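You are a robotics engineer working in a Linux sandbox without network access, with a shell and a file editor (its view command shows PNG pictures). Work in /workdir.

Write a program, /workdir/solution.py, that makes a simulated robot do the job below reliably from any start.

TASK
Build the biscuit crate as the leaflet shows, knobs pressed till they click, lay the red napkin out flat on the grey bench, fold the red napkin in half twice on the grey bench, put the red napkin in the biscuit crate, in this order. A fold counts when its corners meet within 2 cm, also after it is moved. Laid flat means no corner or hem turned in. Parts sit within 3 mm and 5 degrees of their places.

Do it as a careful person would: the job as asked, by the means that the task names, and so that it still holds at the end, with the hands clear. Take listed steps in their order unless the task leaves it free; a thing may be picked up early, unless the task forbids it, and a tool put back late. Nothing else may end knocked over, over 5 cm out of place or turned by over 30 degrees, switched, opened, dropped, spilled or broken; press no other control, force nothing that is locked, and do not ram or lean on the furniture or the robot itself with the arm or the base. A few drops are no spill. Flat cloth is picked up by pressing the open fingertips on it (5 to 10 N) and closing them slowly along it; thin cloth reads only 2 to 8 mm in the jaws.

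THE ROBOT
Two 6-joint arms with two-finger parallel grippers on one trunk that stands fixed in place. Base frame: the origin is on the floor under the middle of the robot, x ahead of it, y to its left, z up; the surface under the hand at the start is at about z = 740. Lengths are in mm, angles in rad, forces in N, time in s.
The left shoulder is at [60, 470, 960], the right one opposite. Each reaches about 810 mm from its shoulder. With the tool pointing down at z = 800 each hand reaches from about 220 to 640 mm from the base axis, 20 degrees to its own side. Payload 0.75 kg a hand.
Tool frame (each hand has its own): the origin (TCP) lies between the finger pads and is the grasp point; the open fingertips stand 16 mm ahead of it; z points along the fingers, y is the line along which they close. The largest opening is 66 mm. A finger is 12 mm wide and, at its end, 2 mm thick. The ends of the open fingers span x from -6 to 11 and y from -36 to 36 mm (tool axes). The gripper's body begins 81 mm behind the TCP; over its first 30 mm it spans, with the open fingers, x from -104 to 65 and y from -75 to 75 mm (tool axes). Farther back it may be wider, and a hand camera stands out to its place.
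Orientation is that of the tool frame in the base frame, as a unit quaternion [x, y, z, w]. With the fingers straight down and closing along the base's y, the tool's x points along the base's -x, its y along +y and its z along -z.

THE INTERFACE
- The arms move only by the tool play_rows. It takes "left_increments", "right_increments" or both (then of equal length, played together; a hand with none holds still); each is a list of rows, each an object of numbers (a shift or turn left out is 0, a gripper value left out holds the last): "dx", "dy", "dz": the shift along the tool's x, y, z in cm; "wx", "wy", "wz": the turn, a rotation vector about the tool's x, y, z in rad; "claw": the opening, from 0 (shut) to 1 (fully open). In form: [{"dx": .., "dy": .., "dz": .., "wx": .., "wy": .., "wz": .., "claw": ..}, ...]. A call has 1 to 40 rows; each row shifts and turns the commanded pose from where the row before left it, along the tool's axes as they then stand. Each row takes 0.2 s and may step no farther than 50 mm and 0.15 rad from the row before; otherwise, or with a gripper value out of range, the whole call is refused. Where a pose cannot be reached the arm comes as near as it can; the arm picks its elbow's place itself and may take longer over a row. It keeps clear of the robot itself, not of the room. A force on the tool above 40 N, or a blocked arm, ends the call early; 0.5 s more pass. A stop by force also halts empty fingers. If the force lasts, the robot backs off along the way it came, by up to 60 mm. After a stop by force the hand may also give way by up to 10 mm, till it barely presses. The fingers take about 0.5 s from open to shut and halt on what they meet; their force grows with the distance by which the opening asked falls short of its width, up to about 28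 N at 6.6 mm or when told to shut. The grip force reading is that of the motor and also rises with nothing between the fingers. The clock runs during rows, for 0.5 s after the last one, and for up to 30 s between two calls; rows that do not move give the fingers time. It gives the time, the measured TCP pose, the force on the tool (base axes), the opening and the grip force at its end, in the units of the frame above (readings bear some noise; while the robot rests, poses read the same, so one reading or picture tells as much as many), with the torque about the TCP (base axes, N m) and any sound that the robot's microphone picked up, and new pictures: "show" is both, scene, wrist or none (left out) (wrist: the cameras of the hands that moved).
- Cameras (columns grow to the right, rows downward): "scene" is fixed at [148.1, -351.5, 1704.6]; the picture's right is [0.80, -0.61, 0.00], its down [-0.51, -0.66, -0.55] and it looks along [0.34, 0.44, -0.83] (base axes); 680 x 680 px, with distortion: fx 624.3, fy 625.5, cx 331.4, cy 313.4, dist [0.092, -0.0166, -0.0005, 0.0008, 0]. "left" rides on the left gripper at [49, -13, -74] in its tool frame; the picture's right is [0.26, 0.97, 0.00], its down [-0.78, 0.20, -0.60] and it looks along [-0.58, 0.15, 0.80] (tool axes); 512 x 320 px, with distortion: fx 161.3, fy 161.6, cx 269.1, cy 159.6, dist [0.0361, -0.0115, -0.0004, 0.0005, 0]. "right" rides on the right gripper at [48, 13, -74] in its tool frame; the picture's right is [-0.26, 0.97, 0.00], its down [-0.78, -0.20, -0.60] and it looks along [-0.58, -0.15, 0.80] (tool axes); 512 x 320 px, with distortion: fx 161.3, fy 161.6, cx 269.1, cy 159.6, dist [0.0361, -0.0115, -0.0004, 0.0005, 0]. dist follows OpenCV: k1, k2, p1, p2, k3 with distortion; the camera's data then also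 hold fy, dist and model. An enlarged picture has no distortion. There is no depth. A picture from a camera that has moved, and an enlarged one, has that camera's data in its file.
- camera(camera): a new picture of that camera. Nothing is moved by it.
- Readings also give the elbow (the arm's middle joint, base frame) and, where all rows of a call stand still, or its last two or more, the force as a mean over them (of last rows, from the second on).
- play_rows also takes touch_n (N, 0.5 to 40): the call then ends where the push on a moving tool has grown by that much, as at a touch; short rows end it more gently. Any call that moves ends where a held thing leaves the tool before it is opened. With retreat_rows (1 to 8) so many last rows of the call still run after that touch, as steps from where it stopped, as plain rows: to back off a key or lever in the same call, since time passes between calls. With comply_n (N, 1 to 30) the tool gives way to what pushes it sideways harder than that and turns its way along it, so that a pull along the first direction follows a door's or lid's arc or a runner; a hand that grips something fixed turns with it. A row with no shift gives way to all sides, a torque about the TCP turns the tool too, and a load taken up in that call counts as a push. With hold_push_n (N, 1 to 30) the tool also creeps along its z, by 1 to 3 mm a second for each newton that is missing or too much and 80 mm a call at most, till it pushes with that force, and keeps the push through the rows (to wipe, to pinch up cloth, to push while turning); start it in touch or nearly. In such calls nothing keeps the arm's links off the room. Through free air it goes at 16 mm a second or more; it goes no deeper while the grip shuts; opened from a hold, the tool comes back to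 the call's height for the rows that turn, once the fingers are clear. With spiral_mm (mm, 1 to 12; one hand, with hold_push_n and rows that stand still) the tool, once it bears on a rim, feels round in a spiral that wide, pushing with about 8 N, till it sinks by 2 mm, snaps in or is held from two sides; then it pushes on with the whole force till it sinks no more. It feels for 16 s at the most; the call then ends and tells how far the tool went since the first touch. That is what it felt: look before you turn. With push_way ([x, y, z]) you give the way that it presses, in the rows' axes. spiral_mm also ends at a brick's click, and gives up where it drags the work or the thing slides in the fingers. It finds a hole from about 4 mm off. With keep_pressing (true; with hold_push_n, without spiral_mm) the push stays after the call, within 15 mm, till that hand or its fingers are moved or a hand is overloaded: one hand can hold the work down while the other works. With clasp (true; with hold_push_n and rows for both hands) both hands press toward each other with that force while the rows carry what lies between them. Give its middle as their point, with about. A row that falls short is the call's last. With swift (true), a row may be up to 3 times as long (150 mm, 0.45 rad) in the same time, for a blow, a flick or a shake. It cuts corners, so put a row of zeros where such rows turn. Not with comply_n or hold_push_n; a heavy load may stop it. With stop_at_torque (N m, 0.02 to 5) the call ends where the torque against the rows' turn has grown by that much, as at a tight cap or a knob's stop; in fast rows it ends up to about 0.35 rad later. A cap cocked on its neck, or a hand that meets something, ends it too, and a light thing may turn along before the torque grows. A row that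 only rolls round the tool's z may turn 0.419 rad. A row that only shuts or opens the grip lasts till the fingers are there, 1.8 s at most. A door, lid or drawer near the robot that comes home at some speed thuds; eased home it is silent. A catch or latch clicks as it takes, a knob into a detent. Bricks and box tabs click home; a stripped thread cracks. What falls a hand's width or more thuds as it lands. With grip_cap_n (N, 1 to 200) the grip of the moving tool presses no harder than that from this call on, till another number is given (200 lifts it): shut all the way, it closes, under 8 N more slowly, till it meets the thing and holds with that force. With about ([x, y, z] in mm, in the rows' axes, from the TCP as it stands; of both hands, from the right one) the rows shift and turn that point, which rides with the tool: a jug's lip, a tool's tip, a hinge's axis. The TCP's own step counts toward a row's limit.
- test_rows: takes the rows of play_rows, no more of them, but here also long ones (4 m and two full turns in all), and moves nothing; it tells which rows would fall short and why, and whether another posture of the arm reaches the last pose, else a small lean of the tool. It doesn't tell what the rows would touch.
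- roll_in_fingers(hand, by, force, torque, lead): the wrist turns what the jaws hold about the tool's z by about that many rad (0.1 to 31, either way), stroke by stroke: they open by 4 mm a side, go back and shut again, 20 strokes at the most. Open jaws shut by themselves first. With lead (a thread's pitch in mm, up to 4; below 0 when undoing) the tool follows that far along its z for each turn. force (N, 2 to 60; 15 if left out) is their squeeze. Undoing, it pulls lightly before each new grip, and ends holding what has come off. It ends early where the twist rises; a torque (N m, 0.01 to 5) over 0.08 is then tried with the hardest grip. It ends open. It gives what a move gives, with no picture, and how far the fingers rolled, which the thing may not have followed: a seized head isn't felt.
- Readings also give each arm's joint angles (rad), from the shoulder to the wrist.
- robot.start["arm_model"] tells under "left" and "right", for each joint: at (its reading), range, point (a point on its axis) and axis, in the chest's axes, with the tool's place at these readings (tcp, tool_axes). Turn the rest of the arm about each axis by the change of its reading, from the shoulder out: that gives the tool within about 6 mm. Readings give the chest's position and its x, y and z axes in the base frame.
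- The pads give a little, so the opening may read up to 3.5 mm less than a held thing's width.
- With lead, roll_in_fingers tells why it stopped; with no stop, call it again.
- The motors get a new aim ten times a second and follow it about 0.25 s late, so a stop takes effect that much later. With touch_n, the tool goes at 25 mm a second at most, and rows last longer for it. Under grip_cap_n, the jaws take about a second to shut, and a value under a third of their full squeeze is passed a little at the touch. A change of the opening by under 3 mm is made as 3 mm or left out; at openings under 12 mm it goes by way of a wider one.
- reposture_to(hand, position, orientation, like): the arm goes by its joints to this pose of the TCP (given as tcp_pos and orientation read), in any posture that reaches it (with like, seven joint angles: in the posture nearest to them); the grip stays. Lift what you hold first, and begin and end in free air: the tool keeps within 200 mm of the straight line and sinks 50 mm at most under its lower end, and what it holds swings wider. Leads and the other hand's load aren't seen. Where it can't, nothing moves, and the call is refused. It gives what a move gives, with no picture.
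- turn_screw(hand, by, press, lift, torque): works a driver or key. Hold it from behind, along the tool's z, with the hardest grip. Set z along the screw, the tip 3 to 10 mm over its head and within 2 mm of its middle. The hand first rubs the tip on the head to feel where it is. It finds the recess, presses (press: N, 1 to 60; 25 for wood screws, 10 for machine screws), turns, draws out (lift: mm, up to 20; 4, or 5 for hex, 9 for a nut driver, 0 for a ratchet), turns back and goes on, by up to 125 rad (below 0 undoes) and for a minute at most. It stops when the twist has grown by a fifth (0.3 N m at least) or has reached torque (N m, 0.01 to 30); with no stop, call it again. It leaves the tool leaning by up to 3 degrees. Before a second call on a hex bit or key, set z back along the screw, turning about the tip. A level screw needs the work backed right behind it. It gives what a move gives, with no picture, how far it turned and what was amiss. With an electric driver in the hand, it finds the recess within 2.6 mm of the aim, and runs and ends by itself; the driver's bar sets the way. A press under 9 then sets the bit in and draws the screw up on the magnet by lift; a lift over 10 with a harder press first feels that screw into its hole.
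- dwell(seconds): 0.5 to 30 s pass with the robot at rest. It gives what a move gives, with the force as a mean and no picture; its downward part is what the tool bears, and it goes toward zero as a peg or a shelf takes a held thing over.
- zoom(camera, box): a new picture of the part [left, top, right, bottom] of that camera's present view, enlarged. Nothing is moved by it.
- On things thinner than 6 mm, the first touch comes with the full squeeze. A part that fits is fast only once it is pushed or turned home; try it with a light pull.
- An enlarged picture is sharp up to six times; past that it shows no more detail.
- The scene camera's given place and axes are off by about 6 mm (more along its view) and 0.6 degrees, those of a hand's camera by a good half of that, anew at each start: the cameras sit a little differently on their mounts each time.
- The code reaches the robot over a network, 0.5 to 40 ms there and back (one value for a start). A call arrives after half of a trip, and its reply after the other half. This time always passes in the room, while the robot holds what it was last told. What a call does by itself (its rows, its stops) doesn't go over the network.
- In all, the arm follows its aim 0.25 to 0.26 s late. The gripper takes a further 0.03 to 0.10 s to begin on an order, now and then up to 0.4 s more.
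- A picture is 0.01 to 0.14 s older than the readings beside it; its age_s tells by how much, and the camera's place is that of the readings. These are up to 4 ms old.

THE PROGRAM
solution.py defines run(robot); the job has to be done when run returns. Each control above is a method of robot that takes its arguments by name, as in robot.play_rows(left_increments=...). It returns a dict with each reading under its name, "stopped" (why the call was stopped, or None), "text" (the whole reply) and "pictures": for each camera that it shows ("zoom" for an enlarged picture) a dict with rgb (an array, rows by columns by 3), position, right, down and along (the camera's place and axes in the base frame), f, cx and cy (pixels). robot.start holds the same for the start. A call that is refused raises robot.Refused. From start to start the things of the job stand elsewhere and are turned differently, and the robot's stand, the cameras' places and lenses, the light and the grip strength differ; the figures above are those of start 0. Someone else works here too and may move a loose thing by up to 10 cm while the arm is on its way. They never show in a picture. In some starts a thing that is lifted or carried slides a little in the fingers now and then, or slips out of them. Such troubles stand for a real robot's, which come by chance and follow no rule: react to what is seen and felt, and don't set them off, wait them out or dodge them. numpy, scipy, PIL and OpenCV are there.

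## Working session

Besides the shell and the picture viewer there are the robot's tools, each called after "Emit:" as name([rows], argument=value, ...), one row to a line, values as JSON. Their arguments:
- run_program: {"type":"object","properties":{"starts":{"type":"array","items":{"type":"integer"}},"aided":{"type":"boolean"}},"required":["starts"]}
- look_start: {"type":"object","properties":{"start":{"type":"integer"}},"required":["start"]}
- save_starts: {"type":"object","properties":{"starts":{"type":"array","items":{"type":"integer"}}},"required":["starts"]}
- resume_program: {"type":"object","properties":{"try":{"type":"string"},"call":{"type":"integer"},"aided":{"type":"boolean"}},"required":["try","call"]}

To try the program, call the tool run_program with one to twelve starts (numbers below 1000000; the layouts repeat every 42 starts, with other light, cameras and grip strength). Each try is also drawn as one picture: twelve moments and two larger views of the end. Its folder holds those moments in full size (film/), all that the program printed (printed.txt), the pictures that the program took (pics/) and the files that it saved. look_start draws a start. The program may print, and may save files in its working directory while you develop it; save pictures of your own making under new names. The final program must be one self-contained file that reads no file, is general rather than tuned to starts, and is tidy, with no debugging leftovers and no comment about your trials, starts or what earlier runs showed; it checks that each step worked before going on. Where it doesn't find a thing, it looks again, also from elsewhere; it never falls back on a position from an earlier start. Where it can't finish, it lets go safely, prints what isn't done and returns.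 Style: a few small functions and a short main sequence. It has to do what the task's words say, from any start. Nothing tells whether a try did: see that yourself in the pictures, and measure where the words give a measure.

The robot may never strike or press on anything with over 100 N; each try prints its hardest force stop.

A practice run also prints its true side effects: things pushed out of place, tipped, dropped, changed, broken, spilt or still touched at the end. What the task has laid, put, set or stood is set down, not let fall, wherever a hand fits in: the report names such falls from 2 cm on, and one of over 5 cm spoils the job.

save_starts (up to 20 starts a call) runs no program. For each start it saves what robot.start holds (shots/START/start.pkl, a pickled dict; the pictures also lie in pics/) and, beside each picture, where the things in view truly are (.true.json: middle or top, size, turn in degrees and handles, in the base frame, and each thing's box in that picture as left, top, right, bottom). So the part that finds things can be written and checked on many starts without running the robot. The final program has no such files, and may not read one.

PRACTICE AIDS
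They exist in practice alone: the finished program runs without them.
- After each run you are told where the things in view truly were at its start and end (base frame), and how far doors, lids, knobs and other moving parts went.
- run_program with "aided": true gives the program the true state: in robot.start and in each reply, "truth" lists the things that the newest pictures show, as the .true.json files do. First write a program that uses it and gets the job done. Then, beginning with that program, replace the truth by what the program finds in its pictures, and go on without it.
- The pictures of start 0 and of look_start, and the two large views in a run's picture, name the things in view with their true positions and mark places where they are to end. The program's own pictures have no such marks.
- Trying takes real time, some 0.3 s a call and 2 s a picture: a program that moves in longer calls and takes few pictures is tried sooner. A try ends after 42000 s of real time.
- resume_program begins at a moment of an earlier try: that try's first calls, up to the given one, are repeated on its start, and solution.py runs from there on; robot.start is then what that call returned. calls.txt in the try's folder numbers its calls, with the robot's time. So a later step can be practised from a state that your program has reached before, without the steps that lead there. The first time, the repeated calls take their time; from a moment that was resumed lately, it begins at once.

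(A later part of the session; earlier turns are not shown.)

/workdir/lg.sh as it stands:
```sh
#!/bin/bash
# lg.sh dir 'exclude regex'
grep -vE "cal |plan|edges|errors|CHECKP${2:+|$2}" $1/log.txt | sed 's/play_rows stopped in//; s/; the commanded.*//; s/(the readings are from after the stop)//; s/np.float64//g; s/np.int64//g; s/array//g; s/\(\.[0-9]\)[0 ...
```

Emit:
run_program(starts=[1,3,7,8,10,12,14,16,19,21,24,25], aided=true)

```text
start 1: the program crashed; ended at 536 s after 291 calls; force stops 0; side effects: none; picture: runs/086_start1/film.png
truly, at the start (base frame, mm): crate base middle [428.0, 26.0, 779.0], turned -88.0 degrees; green fir side middle [484.0, 419.0, 773.0], turned 4.0 degrees; red star side middle [487.0, 384.0, 773.0], turned 4.0 degrees; cream arched side middle [490.0, 350.0, 784.0], turned 4.0 degrees; green fir side middle [492.0, 315.0, 773.0], turned 4.0 degrees; handle rail middle [478.0, 500.0, 781.0], turned 4.0 degrees; handle rail middle [482.0, 457.0, 781.0], turned 4.0 degrees; red corner knob middle [303.0, 522.0, 751.0], turned 95.0 degrees; red corner knob middle [303.0, 435.0, 759.0], turned 140.0 degrees; red corner knob middle [284.0, 374.0, 751.0], turned 58.0 degrees; red corner knob middle [369.0, 271.0, 752.0], turned -51.0 degrees; red napkin middle [483.0, -229.0, 757.0], its own corners [[441.0, -255.0, 740.0], [388.0, -229.0, 757.0], [434.0, -199.0, 771.0], [572.0, -304.0, 741.0]], 25% lying open; grey bench top [645.0, 30.0, 740.0], turned 90.0 degrees; biscuit crate top [428.0, 26.0, 749.0], turned -88.0 degrees; crate parts board middle [461.0, 403.0, 750.0], turned -86.0 degrees
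truly, at the end (base frame, mm): crate base middle [428.0, 26.0, 779.0], turned -88.0 degrees; green fir side middle [484.0, 419.0, 773.0], turned 4.0 degrees; red star side middle [487.0, 384.0, 773.0], turned 4.0 degrees; cream arched side middle [490.0, 350.0, 784.0], turned 4.0 degrees; green fir side middle [492.0, 315.0, 773.0], turned 4.0 degrees; handle rail middle [478.0, 500.0, 781.0], turned 4.0 degrees; handle rail middle [482.0, 457.0, 781.0], turned 4.0 degrees; red corner knob middle [303.0, 522.0, 751.0], turned 95.0 degrees; red corner knob middle [303.0, 435.0, 759.0], turned 140.0 degrees; red corner knob middle [284.0, 374.0, 751.0], turned 58.0 degrees; red corner knob middle [369.0, 271.0, 752.0], turned -51.0 degrees; red napkin middle [483.0, -228.0, 755.0], its own corners [[441.0, -255.0, 740.0], [385.0, -232.0, 756.0], [433.0, -183.0, 744.0], [579.0, -311.0, 741.0]], 27% lying open; grey bench top [645.0, 30.0, 740.0], turned 90.0 degrees; biscuit crate top [428.0, 26.0, 749.0], turned -88.0 degrees; crate parts board middle [461.0, 403.0, 750.0], turned -86.0 degrees
Traceback (most recent call last):
  File "solution.py", line 2155, in run
    put_aside(cell); checkpoint(cell, 'aside')
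    ~~~~~~~~~^^^^^^
  File "solution.py", line 1795, in put_aside
    arm = take_best(cell, corner_offers(look.corners(), [cell.right]) + rim_offers(look, [cell.right], look.points.mean(0)))
  File "solution.py", line 1748, in take_best
    return arm if cost < 9 and scoop(cell, {arm: hem}) else None
                               ~~~~~^^^^^^^^^^^^^^^^^^
  File "solution.py", line 1697, in scoop
    gather(straddle(stances, opening, layers), opening, layers)
    ~~~~~~^^^^^^^^^^^^^^^^^^^^^^^^^^^^^^^^^^^^^^^^^^^^^^^^^^^^^
  File "solution.py", line 1669, in gather
    arm.grip(arm.width + wider, lead=False)
    ~~~~~~~~^^^^^^^^^^^^^^^^^^^^^^^^^^^^^^^
  File "solution.py", line 597, in grip
    self.play([self.goal] * rows, width, **options)
    ~~~~~~~~~^^^^^^^^^^^^^^^^^^^^^^^^^^^^^^^^^^^^^^
  File "solution.py", line 590, in play
    return play({self: path}, width, lead, **options)
  File "solution.py", line 658, in play
    return send(paths, {arm: arm.aims(path, lead) for arm, path in paths.items()}, width, **options)
  File "solution.py", line 673, in send
    reply = first.robot.play_rows(**{arm.side + "_increments": rows[arm][i:i + 40] for arm in paths}, **options)
  File "solution.py", line 2057, in g
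    r = f(**k)
Refused: 1.0030303030303032 is not a number from 0 to 1

start 3: the program ran to its end; ended at 640 s after 315 calls; force stops 0; side effects: none; picture: runs/086_start3/film.png
truly, at the start (base frame, mm): crate base middle [493.0, 64.0, 779.0], turned -78.0 degrees; green fir side middle [475.0, 405.0, 773.0], turned 0.0 degrees; red star side middle [475.0, 370.0, 773.0], turned 0.0 degrees; cream arched side middle [475.0, 335.0, 784.0], turned 0.0 degrees; green fir side middle [475.0, 300.0, 773.0], turned 0.0 degrees; handle rail middle [475.0, 486.0, 781.0], turned 0.0 degrees; handle rail middle [475.0, 443.0, 781.0], turned 0.0 degrees; red corner knob middle [303.0, 489.0, 759.0], turned -78.0 degrees; red corner knob middle [277.0, 421.0, 752.0], turned 149.0 degrees; red corner knob middle [320.0, 347.0, 759.0], turned -102.0 degrees; red corner knob middle [268.0, 248.0, 750.0], turned -119.0 degrees; red napkin middle [428.0, -245.0, 756.0], its own corners [[388.0, -284.0, 741.0], [329.0, -239.0, 754.0], [415.0, -145.0, 741.0], [532.0, -329.0, 741.0]], 35% lying open; grey bench top [645.0, 30.0, 740.0], turned 90.0 degrees; biscuit crate top [493.0, 64.0, 749.0], turned -78.0 degrees; crate parts board middle [450.0, 390.0, 750.0], turned -90.0 degrees
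truly, at the end (base frame, mm): crate base middle [493.0, 64.0, 779.0], turned -78.0 degrees; green fir side middle [475.0, 405.0, 773.0], turned 0.0 degrees; red star side middle [475.0, 370.0, 773.0], turned 0.0 degrees; cream arched side middle [475.0, 335.0, 784.0], turned 0.0 degrees; green fir side middle [475.0, 300.0, 773.0], turned 0.0 degrees; handle rail middle [475.0, 486.0, 781.0], turned 0.0 degrees; handle rail middle [475.0, 443.0, 781.0], turned 0.0 degrees; red corner knob middle [303.0, 489.0, 759.0], turned -78.0 degrees; red corner knob middle [277.0, 421.0, 752.0], turned 149.0 degrees; red corner knob middle [320.0, 347.0, 759.0], turned -102.0 degrees; red corner knob middle [268.0, 248.0, 750.0], turned -119.0 degrees; red napkin middle [429.0, -247.0, 756.0], its own corners [[388.0, -284.0, 741.0], [329.0, -239.0, 754.0], [408.0, -134.0, 741.0], [542.0, -338.0, 741.0]], 37% lying open; grey bench top [645.0, 30.0, 740.0], turned 90.0 degrees; biscuit crate top [493.0, 64.0, 749.0], turned -78.0 degrees; crate parts board middle [450.0, 390.0, 750.0], turned -90.0 degrees
FAILED the napkin is in the crate's way

start 7: the program ran to its end; ended at 191 s after 178 calls; force stops 0; side effects: none; picture: runs/086_start7/film.png
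truly, at the start (base frame, mm): crate base middle [476.0, 62.0, 779.0], turned -84.0 degrees; green fir side middle [499.0, 402.0, 773.0], turned -1.0 degrees; red star side middle [498.0, 367.0, 773.0], turned -1.0 degrees; cream arched side middle [497.0, 332.0, 784.0], turned -1.0 degrees; green fir side middle [496.0, 297.0, 773.0], turned -1.0 degrees; handle rail middle [501.0, 483.0, 781.0], turned -1.0 degrees; handle rail middle [500.0, 440.0, 781.0], turned -1.0 degrees; red corner knob middle [361.0, 208.0, 751.0], turned -113.0 degrees; red corner knob middle [282.0, 258.0, 751.0], turned -77.0 degrees; red corner knob middle [343.0, 455.0, 759.0], turned 124.0 degrees; red corner knob middle [320.0, 407.0, 759.0], turned 24.0 degrees; red napkin middle [425.0, -206.0, 754.0], its own corners [[397.0, -250.0, 741.0], [331.0, -202.0, 741.0], [399.0, -81.0, 747.0], [529.0, -258.0, 743.0]], 35% lying open; grey bench top [645.0, 30.0, 740.0], turned 90.0 degrees; biscuit crate top [476.0, 62.0, 749.0], turned -84.0 degrees
truly, at the end (base frame, mm): crate base middle [368.0, -345.0, 779.0], turned -87.0 degrees; green fir side middle [499.0, 402.0, 773.0], turned -1.0 degrees; red star side middle [498.0, 367.0, 773.0], turned -1.0 degrees; cream arched side middle [497.0, 332.0, 784.0], turned -1.0 degrees; green fir side middle [496.0, 297.0, 773.0], turned -1.0 degrees; handle rail middle [501.0, 483.0, 781.0], turned -1.0 degrees; handle rail middle [500.0, 440.0, 781.0], turned -1.0 degrees; red corner knob middle [361.0, 208.0, 751.0], turned -113.0 degrees; red corner knob middle [282.0, 258.0, 751.0], turned -77.0 degrees; red corner knob middle [343.0, 455.0, 759.0], turned 124.0 degrees; red corner knob middle [320.0, 407.0, 759.0], turned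 24.0 degrees; red napkin middle [658.0, -333.0, 754.0], its own corners [[641.0, -282.0, 742.0], [688.0, -224.0, 742.0], [700.0, -432.0, 741.0], [649.0, -491.0, 741.0]], 28% lying open; grey bench top [645.0, 30.0, 740.0], turned 90.0 degrees; biscuit crate top [368.0, -345.0, 749.0], turned -87.0 degrees; crate parts board middle [473.0, 388.0, 750.0], turned -91.0 degrees
FAILED a part of the crate is out of the right arm's reach

start 8: the program ran to its end; ended at 325 s after 216 calls; force stops 0; side effects: none; picture: runs/086_start8/film.png
truly, at the start (base frame, mm): crate base middle [453.0, 37.0, 779.0], turned -94.0 degrees; green fir side middle [475.0, 405.0, 773.0], turned 0.0 degrees; red star side middle [475.0, 370.0, 773.0], turned 0.0 degrees; cream arched side middle [475.0, 335.0, 784.0], turned 0.0 degrees; green fir side middle [475.0, 300.0, 773.0], turned 0.0 degrees; handle rail middle [475.0, 486.0, 781.0], turned 0.0 degrees; handle rail middle [475.0, 443.0, 781.0], turned 0.0 degrees; red corner knob middle [321.0, 252.0, 751.0], turned -108.0 degrees; red corner knob middle [309.0, 559.0, 751.0], turned -146.0 degrees; red corner knob middle [310.0, 363.0, 762.0], turned -90.0 degrees; red corner knob middle [310.0, 310.0, 762.0], turned -90.0 degrees; red napkin middle [412.0, -228.0, 756.0], its own corners [[368.0, -260.0, 741.0], [331.0, -180.0, 741.0], [420.0, -91.0, 741.0], [509.0, -326.0, 741.0]], 34% lying open; grey bench top [645.0, 30.0, 740.0], turned 90.0 degrees; biscuit crate top [453.0, 37.0, 749.0], turned -94.0 degrees; crate parts board middle [450.0, 390.0, 750.0], turned -90.0 degrees
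truly, at the end (base frame, mm): crate base middle [377.0, -378.0, 779.0], turned -89.0 degrees; green fir side middle [475.0, 405.0, 773.0], turned 0.0 degrees; red star side middle [475.0, 370.0, 773.0], turned 0.0 degrees; cream arched side middle [475.0, 335.0, 784.0], turned 0.0 degrees; green fir side middle [475.0, 300.0, 773.0], turned 0.0 degrees; handle rail middle [475.0, 486.0, 781.0], turned 0.0 degrees; handle rail middle [475.0, 443.0, 781.0], turned 0.0 degrees; red corner knob middle [321.0, 252.0, 751.0], turned -108.0 degrees; red corner knob middle [309.0, 559.0, 751.0], turned -146.0 degrees; red corner knob middle [310.0, 363.0, 762.0], turned -90.0 degrees; red corner knob middle [310.0, 310.0, 762.0], turned -90.0 degrees; red napkin middle [680.0, -357.0, 756.0], its own corners [[618.0, -308.0, 741.0], [682.0, -234.0, 744.0], [654.0, -341.0, 743.0], [630.0, -476.0, 741.0]], 28% lying open; grey bench top [645.0, 30.0, 740.0], turned 90.0 degrees; biscuit crate top [377.0, -378.0, 749.0], turned -89.0 degrees; crate parts board middle [450.0, 390.0, 750.0], turned -90.0 degrees
FAILED a part of the crate is out of the right arm's reach

start 10: the program crashed; ended at 86 s after 103 calls; force stops 0; side effects: none; picture: runs/086_start10/film.png
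truly, at the start (base frame, mm): crate base middle [442.0, 86.0, 779.0], turned -74.0 degrees; green fir side middle [481.0, 398.0, 773.0], turned -1.0 degrees; red star side middle [480.0, 363.0, 773.0], turned -1.0 degrees; cream arched side middle [479.0, 328.0, 784.0], turned -1.0 degrees; green fir side middle [479.0, 293.0, 773.0], turned -1.0 degrees; handle rail middle [483.0, 479.0, 781.0], turned -1.0 degrees; handle rail middle [482.0, 436.0, 781.0], turned -1.0 degrees; red corner knob middle [317.0, 466.0, 762.0], turned -91.0 degrees; red corner knob middle [311.0, 435.0, 759.0], turned 64.0 degrees; red corner knob middle [334.0, 359.0, 759.0], turned -72.0 degrees; red corner knob middle [289.0, 521.0, 751.0], turned 74.0 degrees; red napkin middle [438.0, -242.0, 757.0], its own corners [[389.0, -267.0, 741.0], [367.0, -227.0, 793.0], [409.0, -139.0, 741.0], [535.0, -332.0, 741.0]], 29% lying open; grey bench top [645.0, 30.0, 740.0], turned 90.0 degrees; biscuit crate top [442.0, 86.0, 749.0], turned -74.0 degrees; crate parts board middle [456.0, 383.0, 750.0], turned -91.0 degrees
truly, at the end (base frame, mm): crate base middle [442.0, 86.0, 779.0], turned -74.0 degrees; green fir side middle [481.0, 398.0, 773.0], turned -1.0 degrees; red star side middle [480.0, 363.0, 773.0], turned -1.0 degrees; cream arched side middle [479.0, 328.0, 784.0], turned -1.0 degrees; green fir side middle [479.0, 293.0, 773.0], turned -1.0 degrees; handle rail middle [483.0, 479.0, 781.0], turned -1.0 degrees; handle rail middle [482.0, 436.0, 781.0], turned -1.0 degrees; red corner knob middle [317.0, 466.0, 762.0], turned -91.0 degrees; red corner knob middle [311.0, 435.0, 759.0], turned 64.0 degrees; red corner knob middle [334.0, 359.0, 759.0], turned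 -72.0 degrees; red corner knob middle [289.0, 521.0, 751.0], turned 74.0 degrees; red napkin middle [439.0, -242.0, 757.0], its own corners [[389.0, -267.0, 741.0], [367.0, -227.0, 793.0], [409.0, -139.0, 741.0], [534.0, -332.0, 741.0]], 29% lying open; grey bench top [645.0, 30.0, 740.0], turned 90.0 degrees; biscuit crate top [442.0, 86.0, 749.0], turned -74.0 degrees; crate parts board middle [456.0, 383.0, 750.0], turned -91.0 degrees
Traceback (most recent call last):
  File "solution.py", line 2155, in run
    put_aside(cell); checkpoint(cell, 'aside')
    ~~~~~~~~~^^^^^^
  File "solution.py", line 1795, in put_aside
    arm = take_best(cell, corner_offers(look.corners(), [cell.right]) + rim_offers(look, [cell.right], look.points.mean(0)))
  File "solution.py", line 1748, in take_best
    return arm if cost < 9 and scoop(cell, {arm: hem}) else None
                               ~~~~~^^^^^^^^^^^^^^^^^^
  File "solution.py", line 1697, in scoop
    gather(straddle(stances, opening, layers), opening, layers)
    ~~~~~~^^^^^^^^^^^^^^^^^^^^^^^^^^^^^^^^^^^^^^^^^^^^^^^^^^^^^
  File "solution.py", line 1669, in gather
    arm.grip(arm.width + wider, lead=False)
    ~~~~~~~~^^^^^^^^^^^^^^^^^^^^^^^^^^^^^^^
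  File "solution.py", line 597, in grip
    self.play([self.goal] * rows, width, **options)
    ~~~~~~~~~^^^^^^^^^^^^^^^^^^^^^^^^^^^^^^^^^^^^^^
  File "solution.py", line 590, in play
    return play({self: path}, width, lead, **options)
  File "solution.py", line 658, in play
    return send(paths, {arm: arm.aims(path, lead) for arm, path in paths.items()}, width, **options)
  File "solution.py", line 673, in send
    reply = first.robot.play_rows(**{arm.side + "_increments": rows[arm][i:i + 40] for arm in paths}, **options)
  File "solution.py", line 2057, in g
    r = f(**k)
Refused: 1.0106060606060607 is not a number from 0 to 1

start 12: the program ran to its end; ended at 613 s after 347 calls; force stops 9, the hardest at 57 N; side effects: crate is still touched; napkin is still touched; picture: runs/086_start12/film.png
truly, at the start (base frame, mm): crate base middle [414.0, 117.0, 779.0], turned -93.0 degrees; green fir side middle [499.0, 408.0, 773.0], turned -5.0 degrees; red star side middle [496.0, 373.0, 773.0], turned -5.0 degrees; cream arched side middle [493.0, 338.0, 784.0], turned -5.0 degrees; green fir side middle [490.0, 303.0, 773.0], turned -5.0 degrees; handle rail middle [507.0, 488.0, 781.0], turned -5.0 degrees; handle rail middle [503.0, 446.0, 781.0], turned -5.0 degrees; red corner knob middle [275.0, 500.0, 751.0], turned -144.0 degrees; red corner knob middle [355.0, 409.0, 759.0], turned -101.0 degrees; red corner knob middle [279.0, 346.0, 751.0], turned 164.0 degrees; red corner knob middle [286.0, 292.0, 751.0], turned 69.0 degrees; red napkin middle [432.0, -273.0, 758.0], its own corners [[386.0, -296.0, 741.0], [393.0, -211.0, 791.0], [382.0, -202.0, 776.0], [509.0, -367.0, 741.0]], 25% lying open; grey bench top [645.0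, 30.0, 740.0], turned 90.0 degrees; biscuit crate top [414.0, 117.0, 749.0], turned -93.0 degrees; crate parts board middle [473.0, 395.0, 750.0], turned -95.0 degrees
truly, at the end (base frame, mm): crate base middle [379.0, -237.0, 779.0], turned -95.0 degrees; green fir side middle [499.0, 408.0, 773.0], turned -5.0 degrees; red star side middle [496.0, 373.0, 773.0], turned -5.0 degrees; cream arched side middle [493.0, 338.0, 784.0], turned -5.0 degrees; green fir side middle [490.0, 303.0, 773.0], turned -5.0 degrees; handle rail middle [507.0, 488.0, 781.0], turned -5.0 degrees; handle rail middle [503.0, 446.0, 781.0], turned -5.0 degrees; red corner knob middle [275.0, 500.0, 751.0], turned -144.0 degrees; red corner knob middle [355.0, 409.0, 759.0], turned -101.0 degrees; red corner knob middle [279.0, 346.0, 751.0], turned 164.0 degrees; red corner knob middle [286.0, 292.0, 751.0], turned 69.0 degrees; red napkin middle [430.0, -147.0, 756.0], its own corners [[348.0, -101.0, 755.0], [413.0, -16.0, 744.0], [306.0, -88.0, 745.0], [570.0, -169.0, 775.0]], 29% lying open; grey bench top [645.0, 30.0, 740.0], turned 90.0 degrees; biscuit crate top [379.0, -237.0, 749.0], turned -95.0 degrees; biscuit crate leaflet middle [819.0, 27.0, 873.0], turned -90.0 degrees
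FAILED a hand has met something

start 14: the program ran to its end; ended at 485 s after 287 calls; force stops 0; side effects: none; picture: runs/086_start14/film.png
truly, at the start (base frame, mm): crate base middle [452.0, 79.0, 779.0], turned -91.0 degrees; green fir side middle [490.0, 415.0, 773.0], turned -2.0 degrees; red star side middle [489.0, 380.0, 773.0], turned -2.0 degrees; cream arched side middle [488.0, 345.0, 784.0], turned -2.0 degrees; green fir side middle [487.0, 310.0, 773.0], turned -2.0 degrees; handle rail middle [493.0, 496.0, 781.0], turned -2.0 degrees; handle rail middle [491.0, 453.0, 781.0], turned -2.0 degrees; red corner knob middle [328.0, 534.0, 754.0], turned 70.0 degrees; red corner knob middle [331.0, 336.0, 759.0], turned -90.0 degrees; red corner knob middle [350.0, 376.0, 759.0], turned -148.0 degrees; red corner knob middle [275.0, 390.0, 751.0], turned -146.0 degrees; red napkin middle [435.0, -220.0, 755.0], its own corners [[391.0, -259.0, 740.0], [336.0, -200.0, 741.0], [387.0, -98.0, 741.0], [567.0, -285.0, 741.0]], 36% lying open; grey bench top [645.0, 30.0, 740.0], turned 90.0 degrees; biscuit crate top [452.0, 79.0, 749.0], turned -91.0 degrees; crate parts board middle [465.0, 401.0, 750.0], turned -92.0 degrees
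truly, at the end (base frame, mm): crate base middle [373.0, -359.0, 779.0], turned -92.0 degrees; green fir side middle [490.0, 415.0, 773.0], turned -2.0 degrees; red star side middle [489.0, 380.0, 773.0], turned -2.0 degrees; cream arched side middle [488.0, 345.0, 784.0], turned -2.0 degrees; green fir side middle [487.0, 310.0, 773.0], turned -2.0 degrees; handle rail middle [493.0, 496.0, 781.0], turned -2.0 degrees; handle rail middle [491.0, 453.0, 781.0], turned -2.0 degrees; red corner knob middle [328.0, 534.0, 754.0], turned 70.0 degrees; red corner knob middle [331.0, 336.0, 759.0], turned -90.0 degrees; red corner knob middle [350.0, 376.0, 759.0], turned -148.0 degrees; red corner knob middle [275.0, 390.0, 751.0], turned -146.0 degrees; red napkin middle [643.0, -385.0, 755.0], its own corners [[573.0, -387.0, 741.0], [647.0, -248.0, 742.0], [682.0, -310.0, 741.0], [668.0, -483.0, 769.0]], 24% lying open; grey bench top [645.0, 30.0, 740.0], turned 90.0 degrees; biscuit crate top [373.0, -359.0, 749.0], turned -92.0 degrees; crate parts board middle [465.0, 401.0, 750.0], turned -92.0 degrees
FAILED a part of the crate is out of the right arm's reach

start 16: the program ran to its end; ended at 160 s after 149 calls; force stops 0; side effects: none; picture: runs/086_start16/film.png
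truly, at the start (base frame, mm): crate base middle [457.0, 93.0, 779.0], turned -81.0 degrees; green fir side middle [475.0, 405.0, 773.0], turned 0.0 degrees; red star side middle [475.0, 370.0, 773.0], turned 0.0 degrees; cream arched side middle [475.0, 335.0, 784.0], turned 0.0 degrees; green fir side middle [475.0, 300.0, 773.0], turned 0.0 degrees; handle rail middle [475.0, 486.0, 781.0], turned 0.0 degrees; handle rail middle [475.0, 443.0, 781.0], turned 0.0 degrees; red corner knob middle [265.0, 424.0, 751.0], turned -172.0 degrees; red corner knob middle [291.0, 516.0, 751.0], turned -15.0 degrees; red corner knob middle [339.0, 390.0, 759.0], turned -54.0 degrees; red corner knob middle [300.0, 259.0, 754.0], turned -113.0 degrees; red napkin middle [443.0, -265.0, 761.0], its own corners [[398.0, -285.0, 741.0], [368.0, -265.0, 769.0], [448.0, -151.0, 741.0], [533.0, -303.0, 741.0]], 29% lying open; grey bench top [645.0, 30.0, 740.0], turned 90.0 degrees; biscuit crate top [457.0, 93.0, 749.0], turned -81.0 degrees
truly, at the end (base frame, mm): crate base middle [375.0, -308.0, 779.0], turned -91.0 degrees; green fir side middle [475.0, 405.0, 773.0], turned 0.0 degrees; red star side middle [475.0, 370.0, 773.0], turned 0.0 degrees; cream arched side middle [475.0, 335.0, 784.0], turned 0.0 degrees; green fir side middle [475.0, 300.0, 773.0], turned 0.0 degrees; handle rail middle [475.0, 486.0, 781.0], turned 0.0 degrees; handle rail middle [475.0, 443.0, 781.0], turned 0.0 degrees; red corner knob middle [265.0, 424.0, 751.0], turned -172.0 degrees; red corner knob middle [291.0, 516.0, 751.0], turned -15.0 degrees; red corner knob middle [339.0, 390.0, 759.0], turned -54.0 degrees; red corner knob middle [300.0, 259.0, 754.0], turned -113.0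 degrees; red napkin middle [636.0, -382.0, 755.0], its own corners [[608.0, -261.0, 741.0], [684.0, -303.0, 767.0], [602.0, -442.0, 792.0], [715.0, -370.0, 741.0]], 28% lying open; grey bench top [645.0, 30.0, 740.0], turned 90.0 degrees; biscuit crate top [375.0, -308.0, 749.0], turned -91.0 degrees; crate parts board middle [450.0, 390.0, 750.0], turned -90.0 degrees
FAILED a part of the crate is out of the right arm's reach

start 19: the program ran to its end; ended at 181 s after 154 calls; force stops 0; side effects: none; picture: runs/086_start19/film.png
truly, at the start (base frame, mm): crate base middle [437.0, 102.0, 779.0], turned -106.0 degrees; green fir side middle [475.0, 405.0, 773.0], turned 0.0 degrees; red star side middle [475.0, 370.0, 773.0], turned 0.0 degrees; cream arched side middle [475.0, 335.0, 784.0], turned 0.0 degrees; green fir side middle [475.0, 300.0, 773.0], turned 0.0 degrees; handle rail middle [475.0, 486.0, 781.0], turned 0.0 degrees; handle rail middle [475.0, 443.0, 781.0], turned 0.0 degrees; red corner knob middle [299.0, 479.0, 759.0], turned -13.0 degrees; red corner knob middle [261.0, 425.0, 751.0], turned 164.0 degrees; red corner knob middle [310.0, 363.0, 762.0], turned -90.0 degrees; red corner knob middle [254.0, 345.0, 750.0], turned -25.0 degrees; red napkin middle [420.0, -253.0, 758.0], its own corners [[373.0, -277.0, 741.0], [326.0, -198.0, 741.0], [430.0, -179.0, 741.0], [474.0, -373.0, 742.0]], 29% lying open; grey bench top [645.0, 30.0, 740.0], turned 90.0 degrees; biscuit crate top [437.0, 102.0, 749.0], turned -106.0 degrees; crate parts board middle [450.0, 390.0, 750.0], turned -90.0 degrees
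truly, at the end (base frame, mm): crate base middle [357.0, -311.0, 779.0], turned -79.0 degrees; green fir side middle [475.0, 405.0, 773.0], turned 0.0 degrees; red star side middle [475.0, 370.0, 773.0], turned 0.0 degrees; cream arched side middle [475.0, 335.0, 784.0], turned 0.0 degrees; green fir side middle [475.0, 300.0, 773.0], turned 0.0 degrees; handle rail middle [475.0, 486.0, 781.0], turned 0.0 degrees; handle rail middle [475.0, 443.0, 781.0], turned 0.0 degrees; red corner knob middle [299.0, 479.0, 759.0], turned -13.0 degrees; red corner knob middle [261.0, 425.0, 751.0], turned 164.0 degrees; red corner knob middle [310.0, 363.0, 762.0], turned -90.0 degrees; red corner knob middle [254.0, 345.0, 750.0], turned -25.0 degrees; red napkin middle [670.0, -416.0, 757.0], its own corners [[637.0, -384.0, 743.0], [603.0, -454.0, 741.0], [604.0, -511.0, 742.0], [655.0, -350.0, 742.0]], 23% lying open; grey bench top [645.0, 30.0, 740.0], turned 90.0 degrees; crate parts board middle [450.0, 390.0, 750.0], turned -90.0 degrees
FAILED a part of the crate is out of the right arm's reach

start 21: the program crashed; ended at 160 s after 132 calls; force stops 0; side effects: none; picture: runs/086_start21/film.png
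truly, at the start (base frame, mm): crate base middle [463.0, 107.0, 779.0], turned -102.0 degrees; green fir side middle [498.0, 417.0, 773.0], turned -3.0 degrees; red star side middle [496.0, 382.0, 773.0], turned -3.0 degrees; cream arched side middle [494.0, 347.0, 784.0], turned -3.0 degrees; green fir side middle [493.0, 312.0, 773.0], turned -3.0 degrees; handle rail middle [501.0, 498.0, 781.0], turned -3.0 degrees; handle rail middle [499.0, 455.0, 781.0], turned -3.0 degrees; red corner knob middle [276.0, 482.0, 751.0], turned -126.0 degrees; red corner knob middle [333.0, 436.0, 762.0], turned -93.0 degrees; red corner knob middle [345.0, 508.0, 759.0], turned 115.0 degrees; red corner knob middle [343.0, 376.0, 759.0], turned 171.0 degrees; red napkin middle [435.0, -221.0, 761.0], its own corners [[392.0, -250.0, 741.0], [340.0, -194.0, 741.0], [408.0, -153.0, 749.0], [516.0, -311.0, 741.0]], 23% lying open; grey bench top [645.0, 30.0, 740.0], turned 90.0 degrees; biscuit crate top [463.0, 107.0, 749.0], turned -102.0 degrees; crate parts board middle [472.0, 403.0, 750.0], turned -93.0 degrees
truly, at the end (base frame, mm): crate base middle [463.0, 107.0, 779.0], turned -102.0 degrees; green fir side middle [498.0, 417.0, 773.0], turned -3.0 degrees; red star side middle [496.0, 382.0, 773.0], turned -3.0 degrees; cream arched side middle [494.0, 347.0, 784.0], turned -3.0 degrees; green fir side middle [493.0, 312.0, 773.0], turned -3.0 degrees; handle rail middle [501.0, 498.0, 781.0], turned -3.0 degrees; handle rail middle [499.0, 455.0, 781.0], turned -3.0 degrees; red corner knob middle [276.0, 482.0, 751.0], turned -126.0 degrees; red corner knob middle [333.0, 436.0, 762.0], turned -93.0 degrees; red corner knob middle [345.0, 508.0, 759.0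], turned 115.0 degrees; red corner knob middle [343.0, 376.0, 759.0], turned 171.0 degrees; red napkin middle [435.0, -221.0, 760.0], its own corners [[392.0, -250.0, 741.0], [340.0, -194.0, 741.0], [410.0, -152.0, 747.0], [519.0, -311.0, 741.0]], 23% lying open; grey bench top [645.0, 30.0, 740.0], turned 90.0 degrees; biscuit crate top [463.0, 107.0, 749.0], turned -102.0 degrees; crate parts board middle [472.0, 403.0, 750.0], turned -93.0 degrees
Traceback (most recent call last):
  File "solution.py", line 2155, in run
    put_aside(cell); checkpoint(cell, 'aside')
    ~~~~~~~~~^^^^^^
  File "solution.py", line 1795, in put_aside
    arm = take_best(cell, corner_offers(look.corners(), [cell.right]) + rim_offers(look, [cell.right], look.points.mean(0)))
  File "solution.py", line 1748, in take_best
    return arm if cost < 9 and scoop(cell, {arm: hem}) else None
                               ~~~~~^^^^^^^^^^^^^^^^^^
  File "solution.py", line 1697, in scoop
    gather(straddle(stances, opening, layers), opening, layers)
    ~~~~~~^^^^^^^^^^^^^^^^^^^^^^^^^^^^^^^^^^^^^^^^^^^^^^^^^^^^^
  File "solution.py", line 1669, in gather
    arm.grip(arm.width + wider, lead=False)
    ~~~~~~~~^^^^^^^^^^^^^^^^^^^^^^^^^^^^^^^
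  File "solution.py", line 597, in grip
    self.play([self.goal] * rows, width, **options)
    ~~~~~~~~~^^^^^^^^^^^^^^^^^^^^^^^^^^^^^^^^^^^^^^
  File "solution.py", line 590, in play
    return play({self: path}, width, lead, **options)
  File "solution.py", line 658, in play
    return send(paths, {arm: arm.aims(path, lead) for arm, path in paths.items()}, width, **options)
  File "solution.py", line 673, in send
    reply = first.robot.play_rows(**{arm.side + "_increments": rows[arm][i:i + 40] for arm in paths}, **options)
  File "solution.py", line 2057, in g
    r = f(**k)
Refused: 1.0242424242424242 is not a number from 0 to 1

start 24: the program ran to its end; ended at 657 s after 394 calls; force stops 0; side effects: none; picture: runs/086_start24/film.png
truly, at the start (base frame, mm): crate base middle [417.0, 35.0, 779.0], turned -92.0 degrees; green fir side middle [465.0, 423.0, 773.0], turned 6.0 degrees; red star side middle [469.0, 388.0, 773.0], turned 6.0 degrees; cream arched side middle [472.0, 353.0, 784.0], turned 6.0 degrees; green fir side middle [476.0, 318.0, 773.0], turned 6.0 degrees; handle rail middle [458.0, 503.0, 781.0], turned 6.0 degrees; handle rail middle [462.0, 461.0, 781.0], turned 6.0 degrees; red corner knob middle [295.0, 471.0, 762.0], turned -84.0 degrees; red corner knob middle [292.0, 245.0, 750.0], turned -91.0 degrees; red corner knob middle [293.0, 433.0, 759.0], turned 163.0 degrees; red corner knob middle [311.0, 312.0, 762.0], turned -84.0 degrees; red napkin middle [420.0, -233.0, 757.0], its own corners [[384.0, -259.0, 741.0], [335.0, -205.0, 750.0], [413.0, -91.0, 741.0], [501.0, -326.0, 742.0]], 32% lying open; grey bench top [645.0, 30.0, 740.0], turned 90.0 degrees; biscuit crate top [417.0, 35.0,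 749.0], turned -92.0 degrees; crate parts board middle [442.0, 405.0, 750.0], turned -84.0 degrees
truly, at the end (base frame, mm): crate base middle [417.0, 35.0, 779.0], turned -92.0 degrees; green fir side middle [465.0, 423.0, 773.0], turned 6.0 degrees; red star side middle [469.0, 388.0, 773.0], turned 6.0 degrees; cream arched side middle [472.0, 353.0, 784.0], turned 6.0 degrees; green fir side middle [476.0, 318.0, 773.0], turned 6.0 degrees; handle rail middle [458.0, 503.0, 781.0], turned 6.0 degrees; handle rail middle [462.0, 461.0, 781.0], turned 6.0 degrees; red corner knob middle [295.0, 471.0, 762.0], turned -84.0 degrees; red corner knob middle [292.0, 245.0, 750.0], turned -91.0 degrees; red corner knob middle [293.0, 433.0, 759.0], turned 163.0 degrees; red corner knob middle [311.0, 312.0, 762.0], turned -84.0 degrees; red napkin middle [426.0, -236.0, 755.0], its own corners [[384.0, -259.0, 741.0], [335.0, -206.0, 750.0], [416.0, -90.0, 741.0], [520.0, -334.0, 742.0]], 36% lying open; grey bench top [645.0, 30.0, 740.0], turned 90.0 degrees; biscuit crate top [417.0, 35.0, 749.0], turned -92.0 degrees; crate parts board middle [442.0, 405.0, 750.0], turned -84.0 degrees; goods board middle [675.0, -470.0, 459.0], turned -90.0 degrees
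FAILED the napkin is in the crate's way

start 25: the program crashed; ended at 89 s after 103 calls; force stops 0; side effects: none; picture: runs/086_start25/film.png
truly, at the start (base frame, mm): crate base middle [408.0, 79.0, 779.0], turned -85.0 degrees; green fir side middle [485.0, 404.0, 773.0], turned -1.0 degrees; red star side middle [484.0, 369.0, 773.0], turned -1.0 degrees; cream arched side middle [484.0, 334.0, 784.0], turned -1.0 degrees; green fir side middle [483.0, 299.0, 773.0], turned -1.0 degrees; handle rail middle [485.0, 485.0, 781.0], turned -1.0 degrees; handle rail middle [485.0, 442.0, 781.0], turned -1.0 degrees; red corner knob middle [274.0, 461.0, 751.0], turned -146.0 degrees; red corner knob middle [330.0, 488.0, 759.0], turned -62.0 degrees; red corner knob middle [334.0, 373.0, 759.0], turned -59.0 degrees; red corner knob middle [275.0, 355.0, 751.0], turned 82.0 degrees; red napkin middle [427.0, -213.0, 758.0], its own corners [[378.0, -234.0, 741.0], [424.0, -176.0, 775.0], [374.0, -151.0, 766.0], [507.0, -320.0, 741.0]], 28% lying open; grey bench top [645.0, 30.0, 740.0], turned 90.0 degrees; biscuit crate top [408.0, 79.0, 749.0], turned -85.0 degrees; crate parts board middle [459.0, 390.0, 750.0], turned -91.0 degrees
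truly, at the end (base frame, mm): crate base middle [408.0, 79.0, 779.0], turned -85.0 degrees; green fir side middle [485.0, 404.0, 773.0], turned -1.0 degrees; red star side middle [484.0, 369.0, 773.0], turned -1.0 degrees; cream arched side middle [484.0, 334.0, 784.0], turned -1.0 degrees; green fir side middle [483.0, 299.0, 773.0], turned -1.0 degrees; handle rail middle [485.0, 485.0, 781.0], turned -1.0 degrees; handle rail middle [485.0, 442.0, 781.0], turned -1.0 degrees; red corner knob middle [274.0, 461.0, 751.0], turned -146.0 degrees; red corner knob middle [330.0, 488.0, 759.0], turned -62.0 degrees; red corner knob middle [334.0, 373.0, 759.0], turned -59.0 degrees; red corner knob middle [275.0, 355.0, 751.0], turned 82.0 degrees; red napkin middle [427.0, -213.0, 758.0], its own corners [[378.0, -234.0, 741.0], [424.0, -176.0, 775.0], [374.0, -151.0, 767.0], [509.0, -320.0, 741.0]], 28% lying open; grey bench top [645.0, 30.0, 740.0], turned 90.0 degrees; biscuit crate top [408.0, 79.0, 749.0], turned -85.0 degrees; crate parts board middle [459.0, 390.0, 750.0], turned -91.0 degrees
Traceback (most recent call last):
  File "solution.py", line 2155, in run
    put_aside(cell); checkpoint(cell, 'aside')
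    ~~~~~~~~~^^^^^^
  File "solution.py", line 1795, in put_aside
    arm = take_best(cell, corner_offers(look.corners(), [cell.right]) + rim_offers(look, [cell.right], look.points.mean(0)))
  File "solution.py", line 1748, in take_best
    return arm if cost < 9 and scoop(cell, {arm: hem}) else None
                               ~~~~~^^^^^^^^^^^^^^^^^^
  File "solution.py", line 1697, in scoop
    gather(straddle(stances, opening, layers), opening, layers)
    ~~~~~~^^^^^^^^^^^^^^^^^^^^^^^^^^^^^^^^^^^^^^^^^^^^^^^^^^^^^
  File "solution.py", line 1669, in gather
    arm.grip(arm.width + wider, lead=False)
    ~~~~~~~~^^^^^^^^^^^^^^^^^^^^^^^^^^^^^^^
  File "solution.py", line 597, in grip
    self.play([self.goal] * rows, width, **options)
    ~~~~~~~~~^^^^^^^^^^^^^^^^^^^^^^^^^^^^^^^^^^^^^^
  File "solution.py", line 590, in play
    return play({self: path}, width, lead, **options)
  File "solution.py", line 658, in play
    return send(paths, {arm: arm.aims(path, lead) for arm, path in paths.items()}, width, **options)
  File "solution.py", line 673, in send
    reply = first.robot.play_rows(**{arm.side + "_increments": rows[arm][i:i + 40] for arm in paths}, **options)
  File "solution.py", line 2057, in g
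    r = f(**k)
Refused: 1.0075757575757576 is not a number from 0 to 1
```

```bash
cd /workdir; ./lg.sh runs/086_start10 | tail -12; ./lg.sh runs/086_start7 'crate|drag' | tail -12;  ./lg.sh runs/086_start3 | sed -n 1,24p; for d in runs/086*; do s=$(stat -c %W $d); e=$(stat -c %Y $d/log.txt); echo "$d $(date -d @$s +%H:%M:%S) $(date -d @$e +%H:%M:%S)  sim $(tail -1 $d/log.txt | cut -c1-10) $(grep survey $d/log.txt | cut -c14-130)"; done
```

```text
   4 #5 survey 0.95 0.68 [0.88, 0.94, 0.97, 0.97, 0.94, 0.87, 0.82, 0.0] [ 0.   5.  -3.5 -0.2 -0.2  0.1]
  47 #88    NAP aside [[389, -267, 741], [367, -227, 793], [409, -139, 741], [535, -332, 741]] 0.29 793.00
  47 #88 in lane 29099.25 31635.00
  47 #88 take best 0.26 right (([ 506.6, -318.6,  741. ]), 67.9)
  68 #97   straddle [-0.9  1.3  0.   2.2]
  71 #98   JAM right 42.50
  78 #100   JAM right 49.30
  86 #102   JAM right 54.70
  87 #121    NAP aside [[397, -250, 741], [331, -202, 741], [399, -81, 747], [529, -258, 743]] 0.35 790.00
  87 #121 in lane 36483.75 36483.75
  87 #121 take best 1.91 right (([ 531.5, -236.4,  741. ]), -170.0)
 107 #130   straddle [-2.   0.6 -0.3  1. ]
 110 #131   JAM right 29.70
 113 #133   JAM right 30.20
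 116 #135   JAM right 28.40
 120 #138    STOP  row 4 (right hand): the held thing left the tool
 122 #139   SCOOPED 30.00 [32.1] [1.9] [1.3]
 132 #142    NAP hung [[631, -224, 860], [682, -215, 748], [715, -241, 921], [614, -213, 1168]] 0.14 1188.00
 150 #151    NAP aside [[641, -282, 742], [688, -224, 742], [700, -432, 741], [649, -491, 741]] 0.28 786.00
 150 #151 in lane 0.00 31072.50
   4 #5 survey 0.94 0.70 [0.9, 0.99, 0.99, 0.96, 0.95, 0.85, 0.82, 0.0] [-1.7 -0.7 -0.5 -0.  -0.2  0.1]
  49 #88    NAP aside [[388, -284, 741], [329, -239, 754], [415, -145, 741], [532, -329, 741]] 0.35 805.00
  49 #88 in lane 35574.75 37968.75
  49 #88 take best 0.24 right (([ 506.4, -324.5,  741. ]), 79.9)
  70 #97   straddle [-2.4  1.2 -0.   1.9]
  73 #98   JAM right 38.50
  80 #100   JAM right 45.40
  88 #102   JAM right 52.40
  97 #105   SCOOPED 30.00 [53.4] [24.4] [0.1]
 106 #108    NAP hung [[388, -284, 741], [329, -239, 754], [414, -145, 741], [533, -334, 741]] 0.35 805.00
 124 #117    NAP aside [[388, -284, 741], [329, -239, 754], [414, -145, 741], [533, -334, 741]] 0.35 805.00
 124 #117 in lane 36051.75 38463.75
 124 #117 take best 0.19 right (([ 507.9, -329. ,  741. ]), 79.9)
 145 #126   straddle [-2.4  1.2 -0.1  1.9]
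 148 #127   JAM right 37.80
 156 #129   JAM right 44.50
 163 #131   JAM right 51.10
 172 #134   SCOOPED 30.00 [48.9] [32.5] [0.2]
 181 #137    NAP hung [[388, -284, 741], [329, -239, 754], [410, -140, 741], [536, -337, 741]] 0.36 805.00
 199 #146    NAP aside [[388, -284, 741], [329, -239, 754], [410, -140, 741], [536, -337, 741]] 0.36 805.00
 199 #146 in lane 36378.00 38992.50
 199 #146 take best 0.43 right (([ 510.9, -333.5,  741. ]), 79.9)
 220 #155   straddle [-2.3  1.2 -0.3  1.8]
 222 #156   JAM right 40.00
runs/086_start1 21:03:43 21:14:05  sim  536 #290  y 0.94 0.70 [0.9, 0.99, 0.98, 0.97, 0.97, 0.83, 0.83, 0.0] [-3.2  3.1 -6.7 -0.3 -0.7  0.4]
runs/086_start10 21:03:45 21:05:39  sim   86 #102  y 0.95 0.68 [0.88, 0.94, 0.97, 0.97, 0.94, 0.87, 0.82, 0.0] [ 0.   5.  -3.5 -0.2 -0.2  0.1]
runs/086_start12 21:03:26 21:20:43  sim  614 #347  y 0.55 0.70 [0.83, 0.95, 0.51, 0.97, 0.95, 0.87, 0.83, 0.0] [ 6.7 19.6 -7.5 -0.8 -0.2  0.3]
runs/086_start14 21:03:26 21:14:03  sim  485 #287  y 0.89 0.67 [0.9, 0.96, 0.95, 0.95, 0.93, 0.69, 0.81, 0.0] [ 1.   3.6  1.7 -0.2  0.   0.1]
runs/086_start16 21:03:26 21:07:22  sim  160 #149  y 0.92 0.63 [0.86, 0.98, 0.99, 0.98, 0.95, 0.64, 0.86, 0.0] [ -6.1 -11.7   1.6   0.5   0.   -0.2]
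runs/086_start19 21:03:45 21:08:21  sim  182 #154  y 0.77 0.62 [0.82, 0.97, 0.43, 0.79, 0.93, 0.6, 0.84, 0.0] [ 9.4 12.1 -3.6 -0.   0.6 -0.2]
runs/086_start21 21:03:46 21:06:48  sim  160 #131  y 0.92 0.67 [0.9, 0.93, 0.97, 0.93, 0.95, 0.88, 0.83, 0.0] [-1.  -6.7 -5.1  0.6 -0.  -0.1]
runs/086_start24 21:03:46 21:16:18  sim  657 #394  y 0.86 0.52 [0.82, 0.98, 0.97, 0.85, 0.96, 0.59, 0.77, 0.0] [ 4.2  6.  -1.1 -0.1  0.1  0. ]
runs/086_start25 21:03:45 21:05:43  sim   89 #102  y 0.95 0.73 [0.87, 0.94, 0.96, 0.91, 0.93, 0.87, 0.85, 0.0] [-0.2 12.3 -4.5 -0.6 -0.5  0.3]
runs/086_start3 21:03:25 21:13:41  sim  640 #315  y 0.94 0.70 [0.9, 0.99, 0.99, 0.96, 0.95, 0.85, 0.82, 0.0] [-1.7 -0.7 -0.5 -0.  -0.2  0.1]
runs/086_start7 21:03:26 21:07:36  sim  191 #178  y 0.93 0.67 [0.82, 0.94, 0.98, 0.96, 0.94, 0.84, 0.81, 0.0] [-2.8 -6.9  1.7  0.2 -0.1 -0.1]
runs/086_start8 21:03:25 21:09:50  sim  325 #216  y 0.72 0.66 [0.82, 0.97, 0.98, 0.99, 0.95, 0.83, 0.8, 0.0] [-4.9 -0.2  1.6 -0.2 -0.5  0.4]
```

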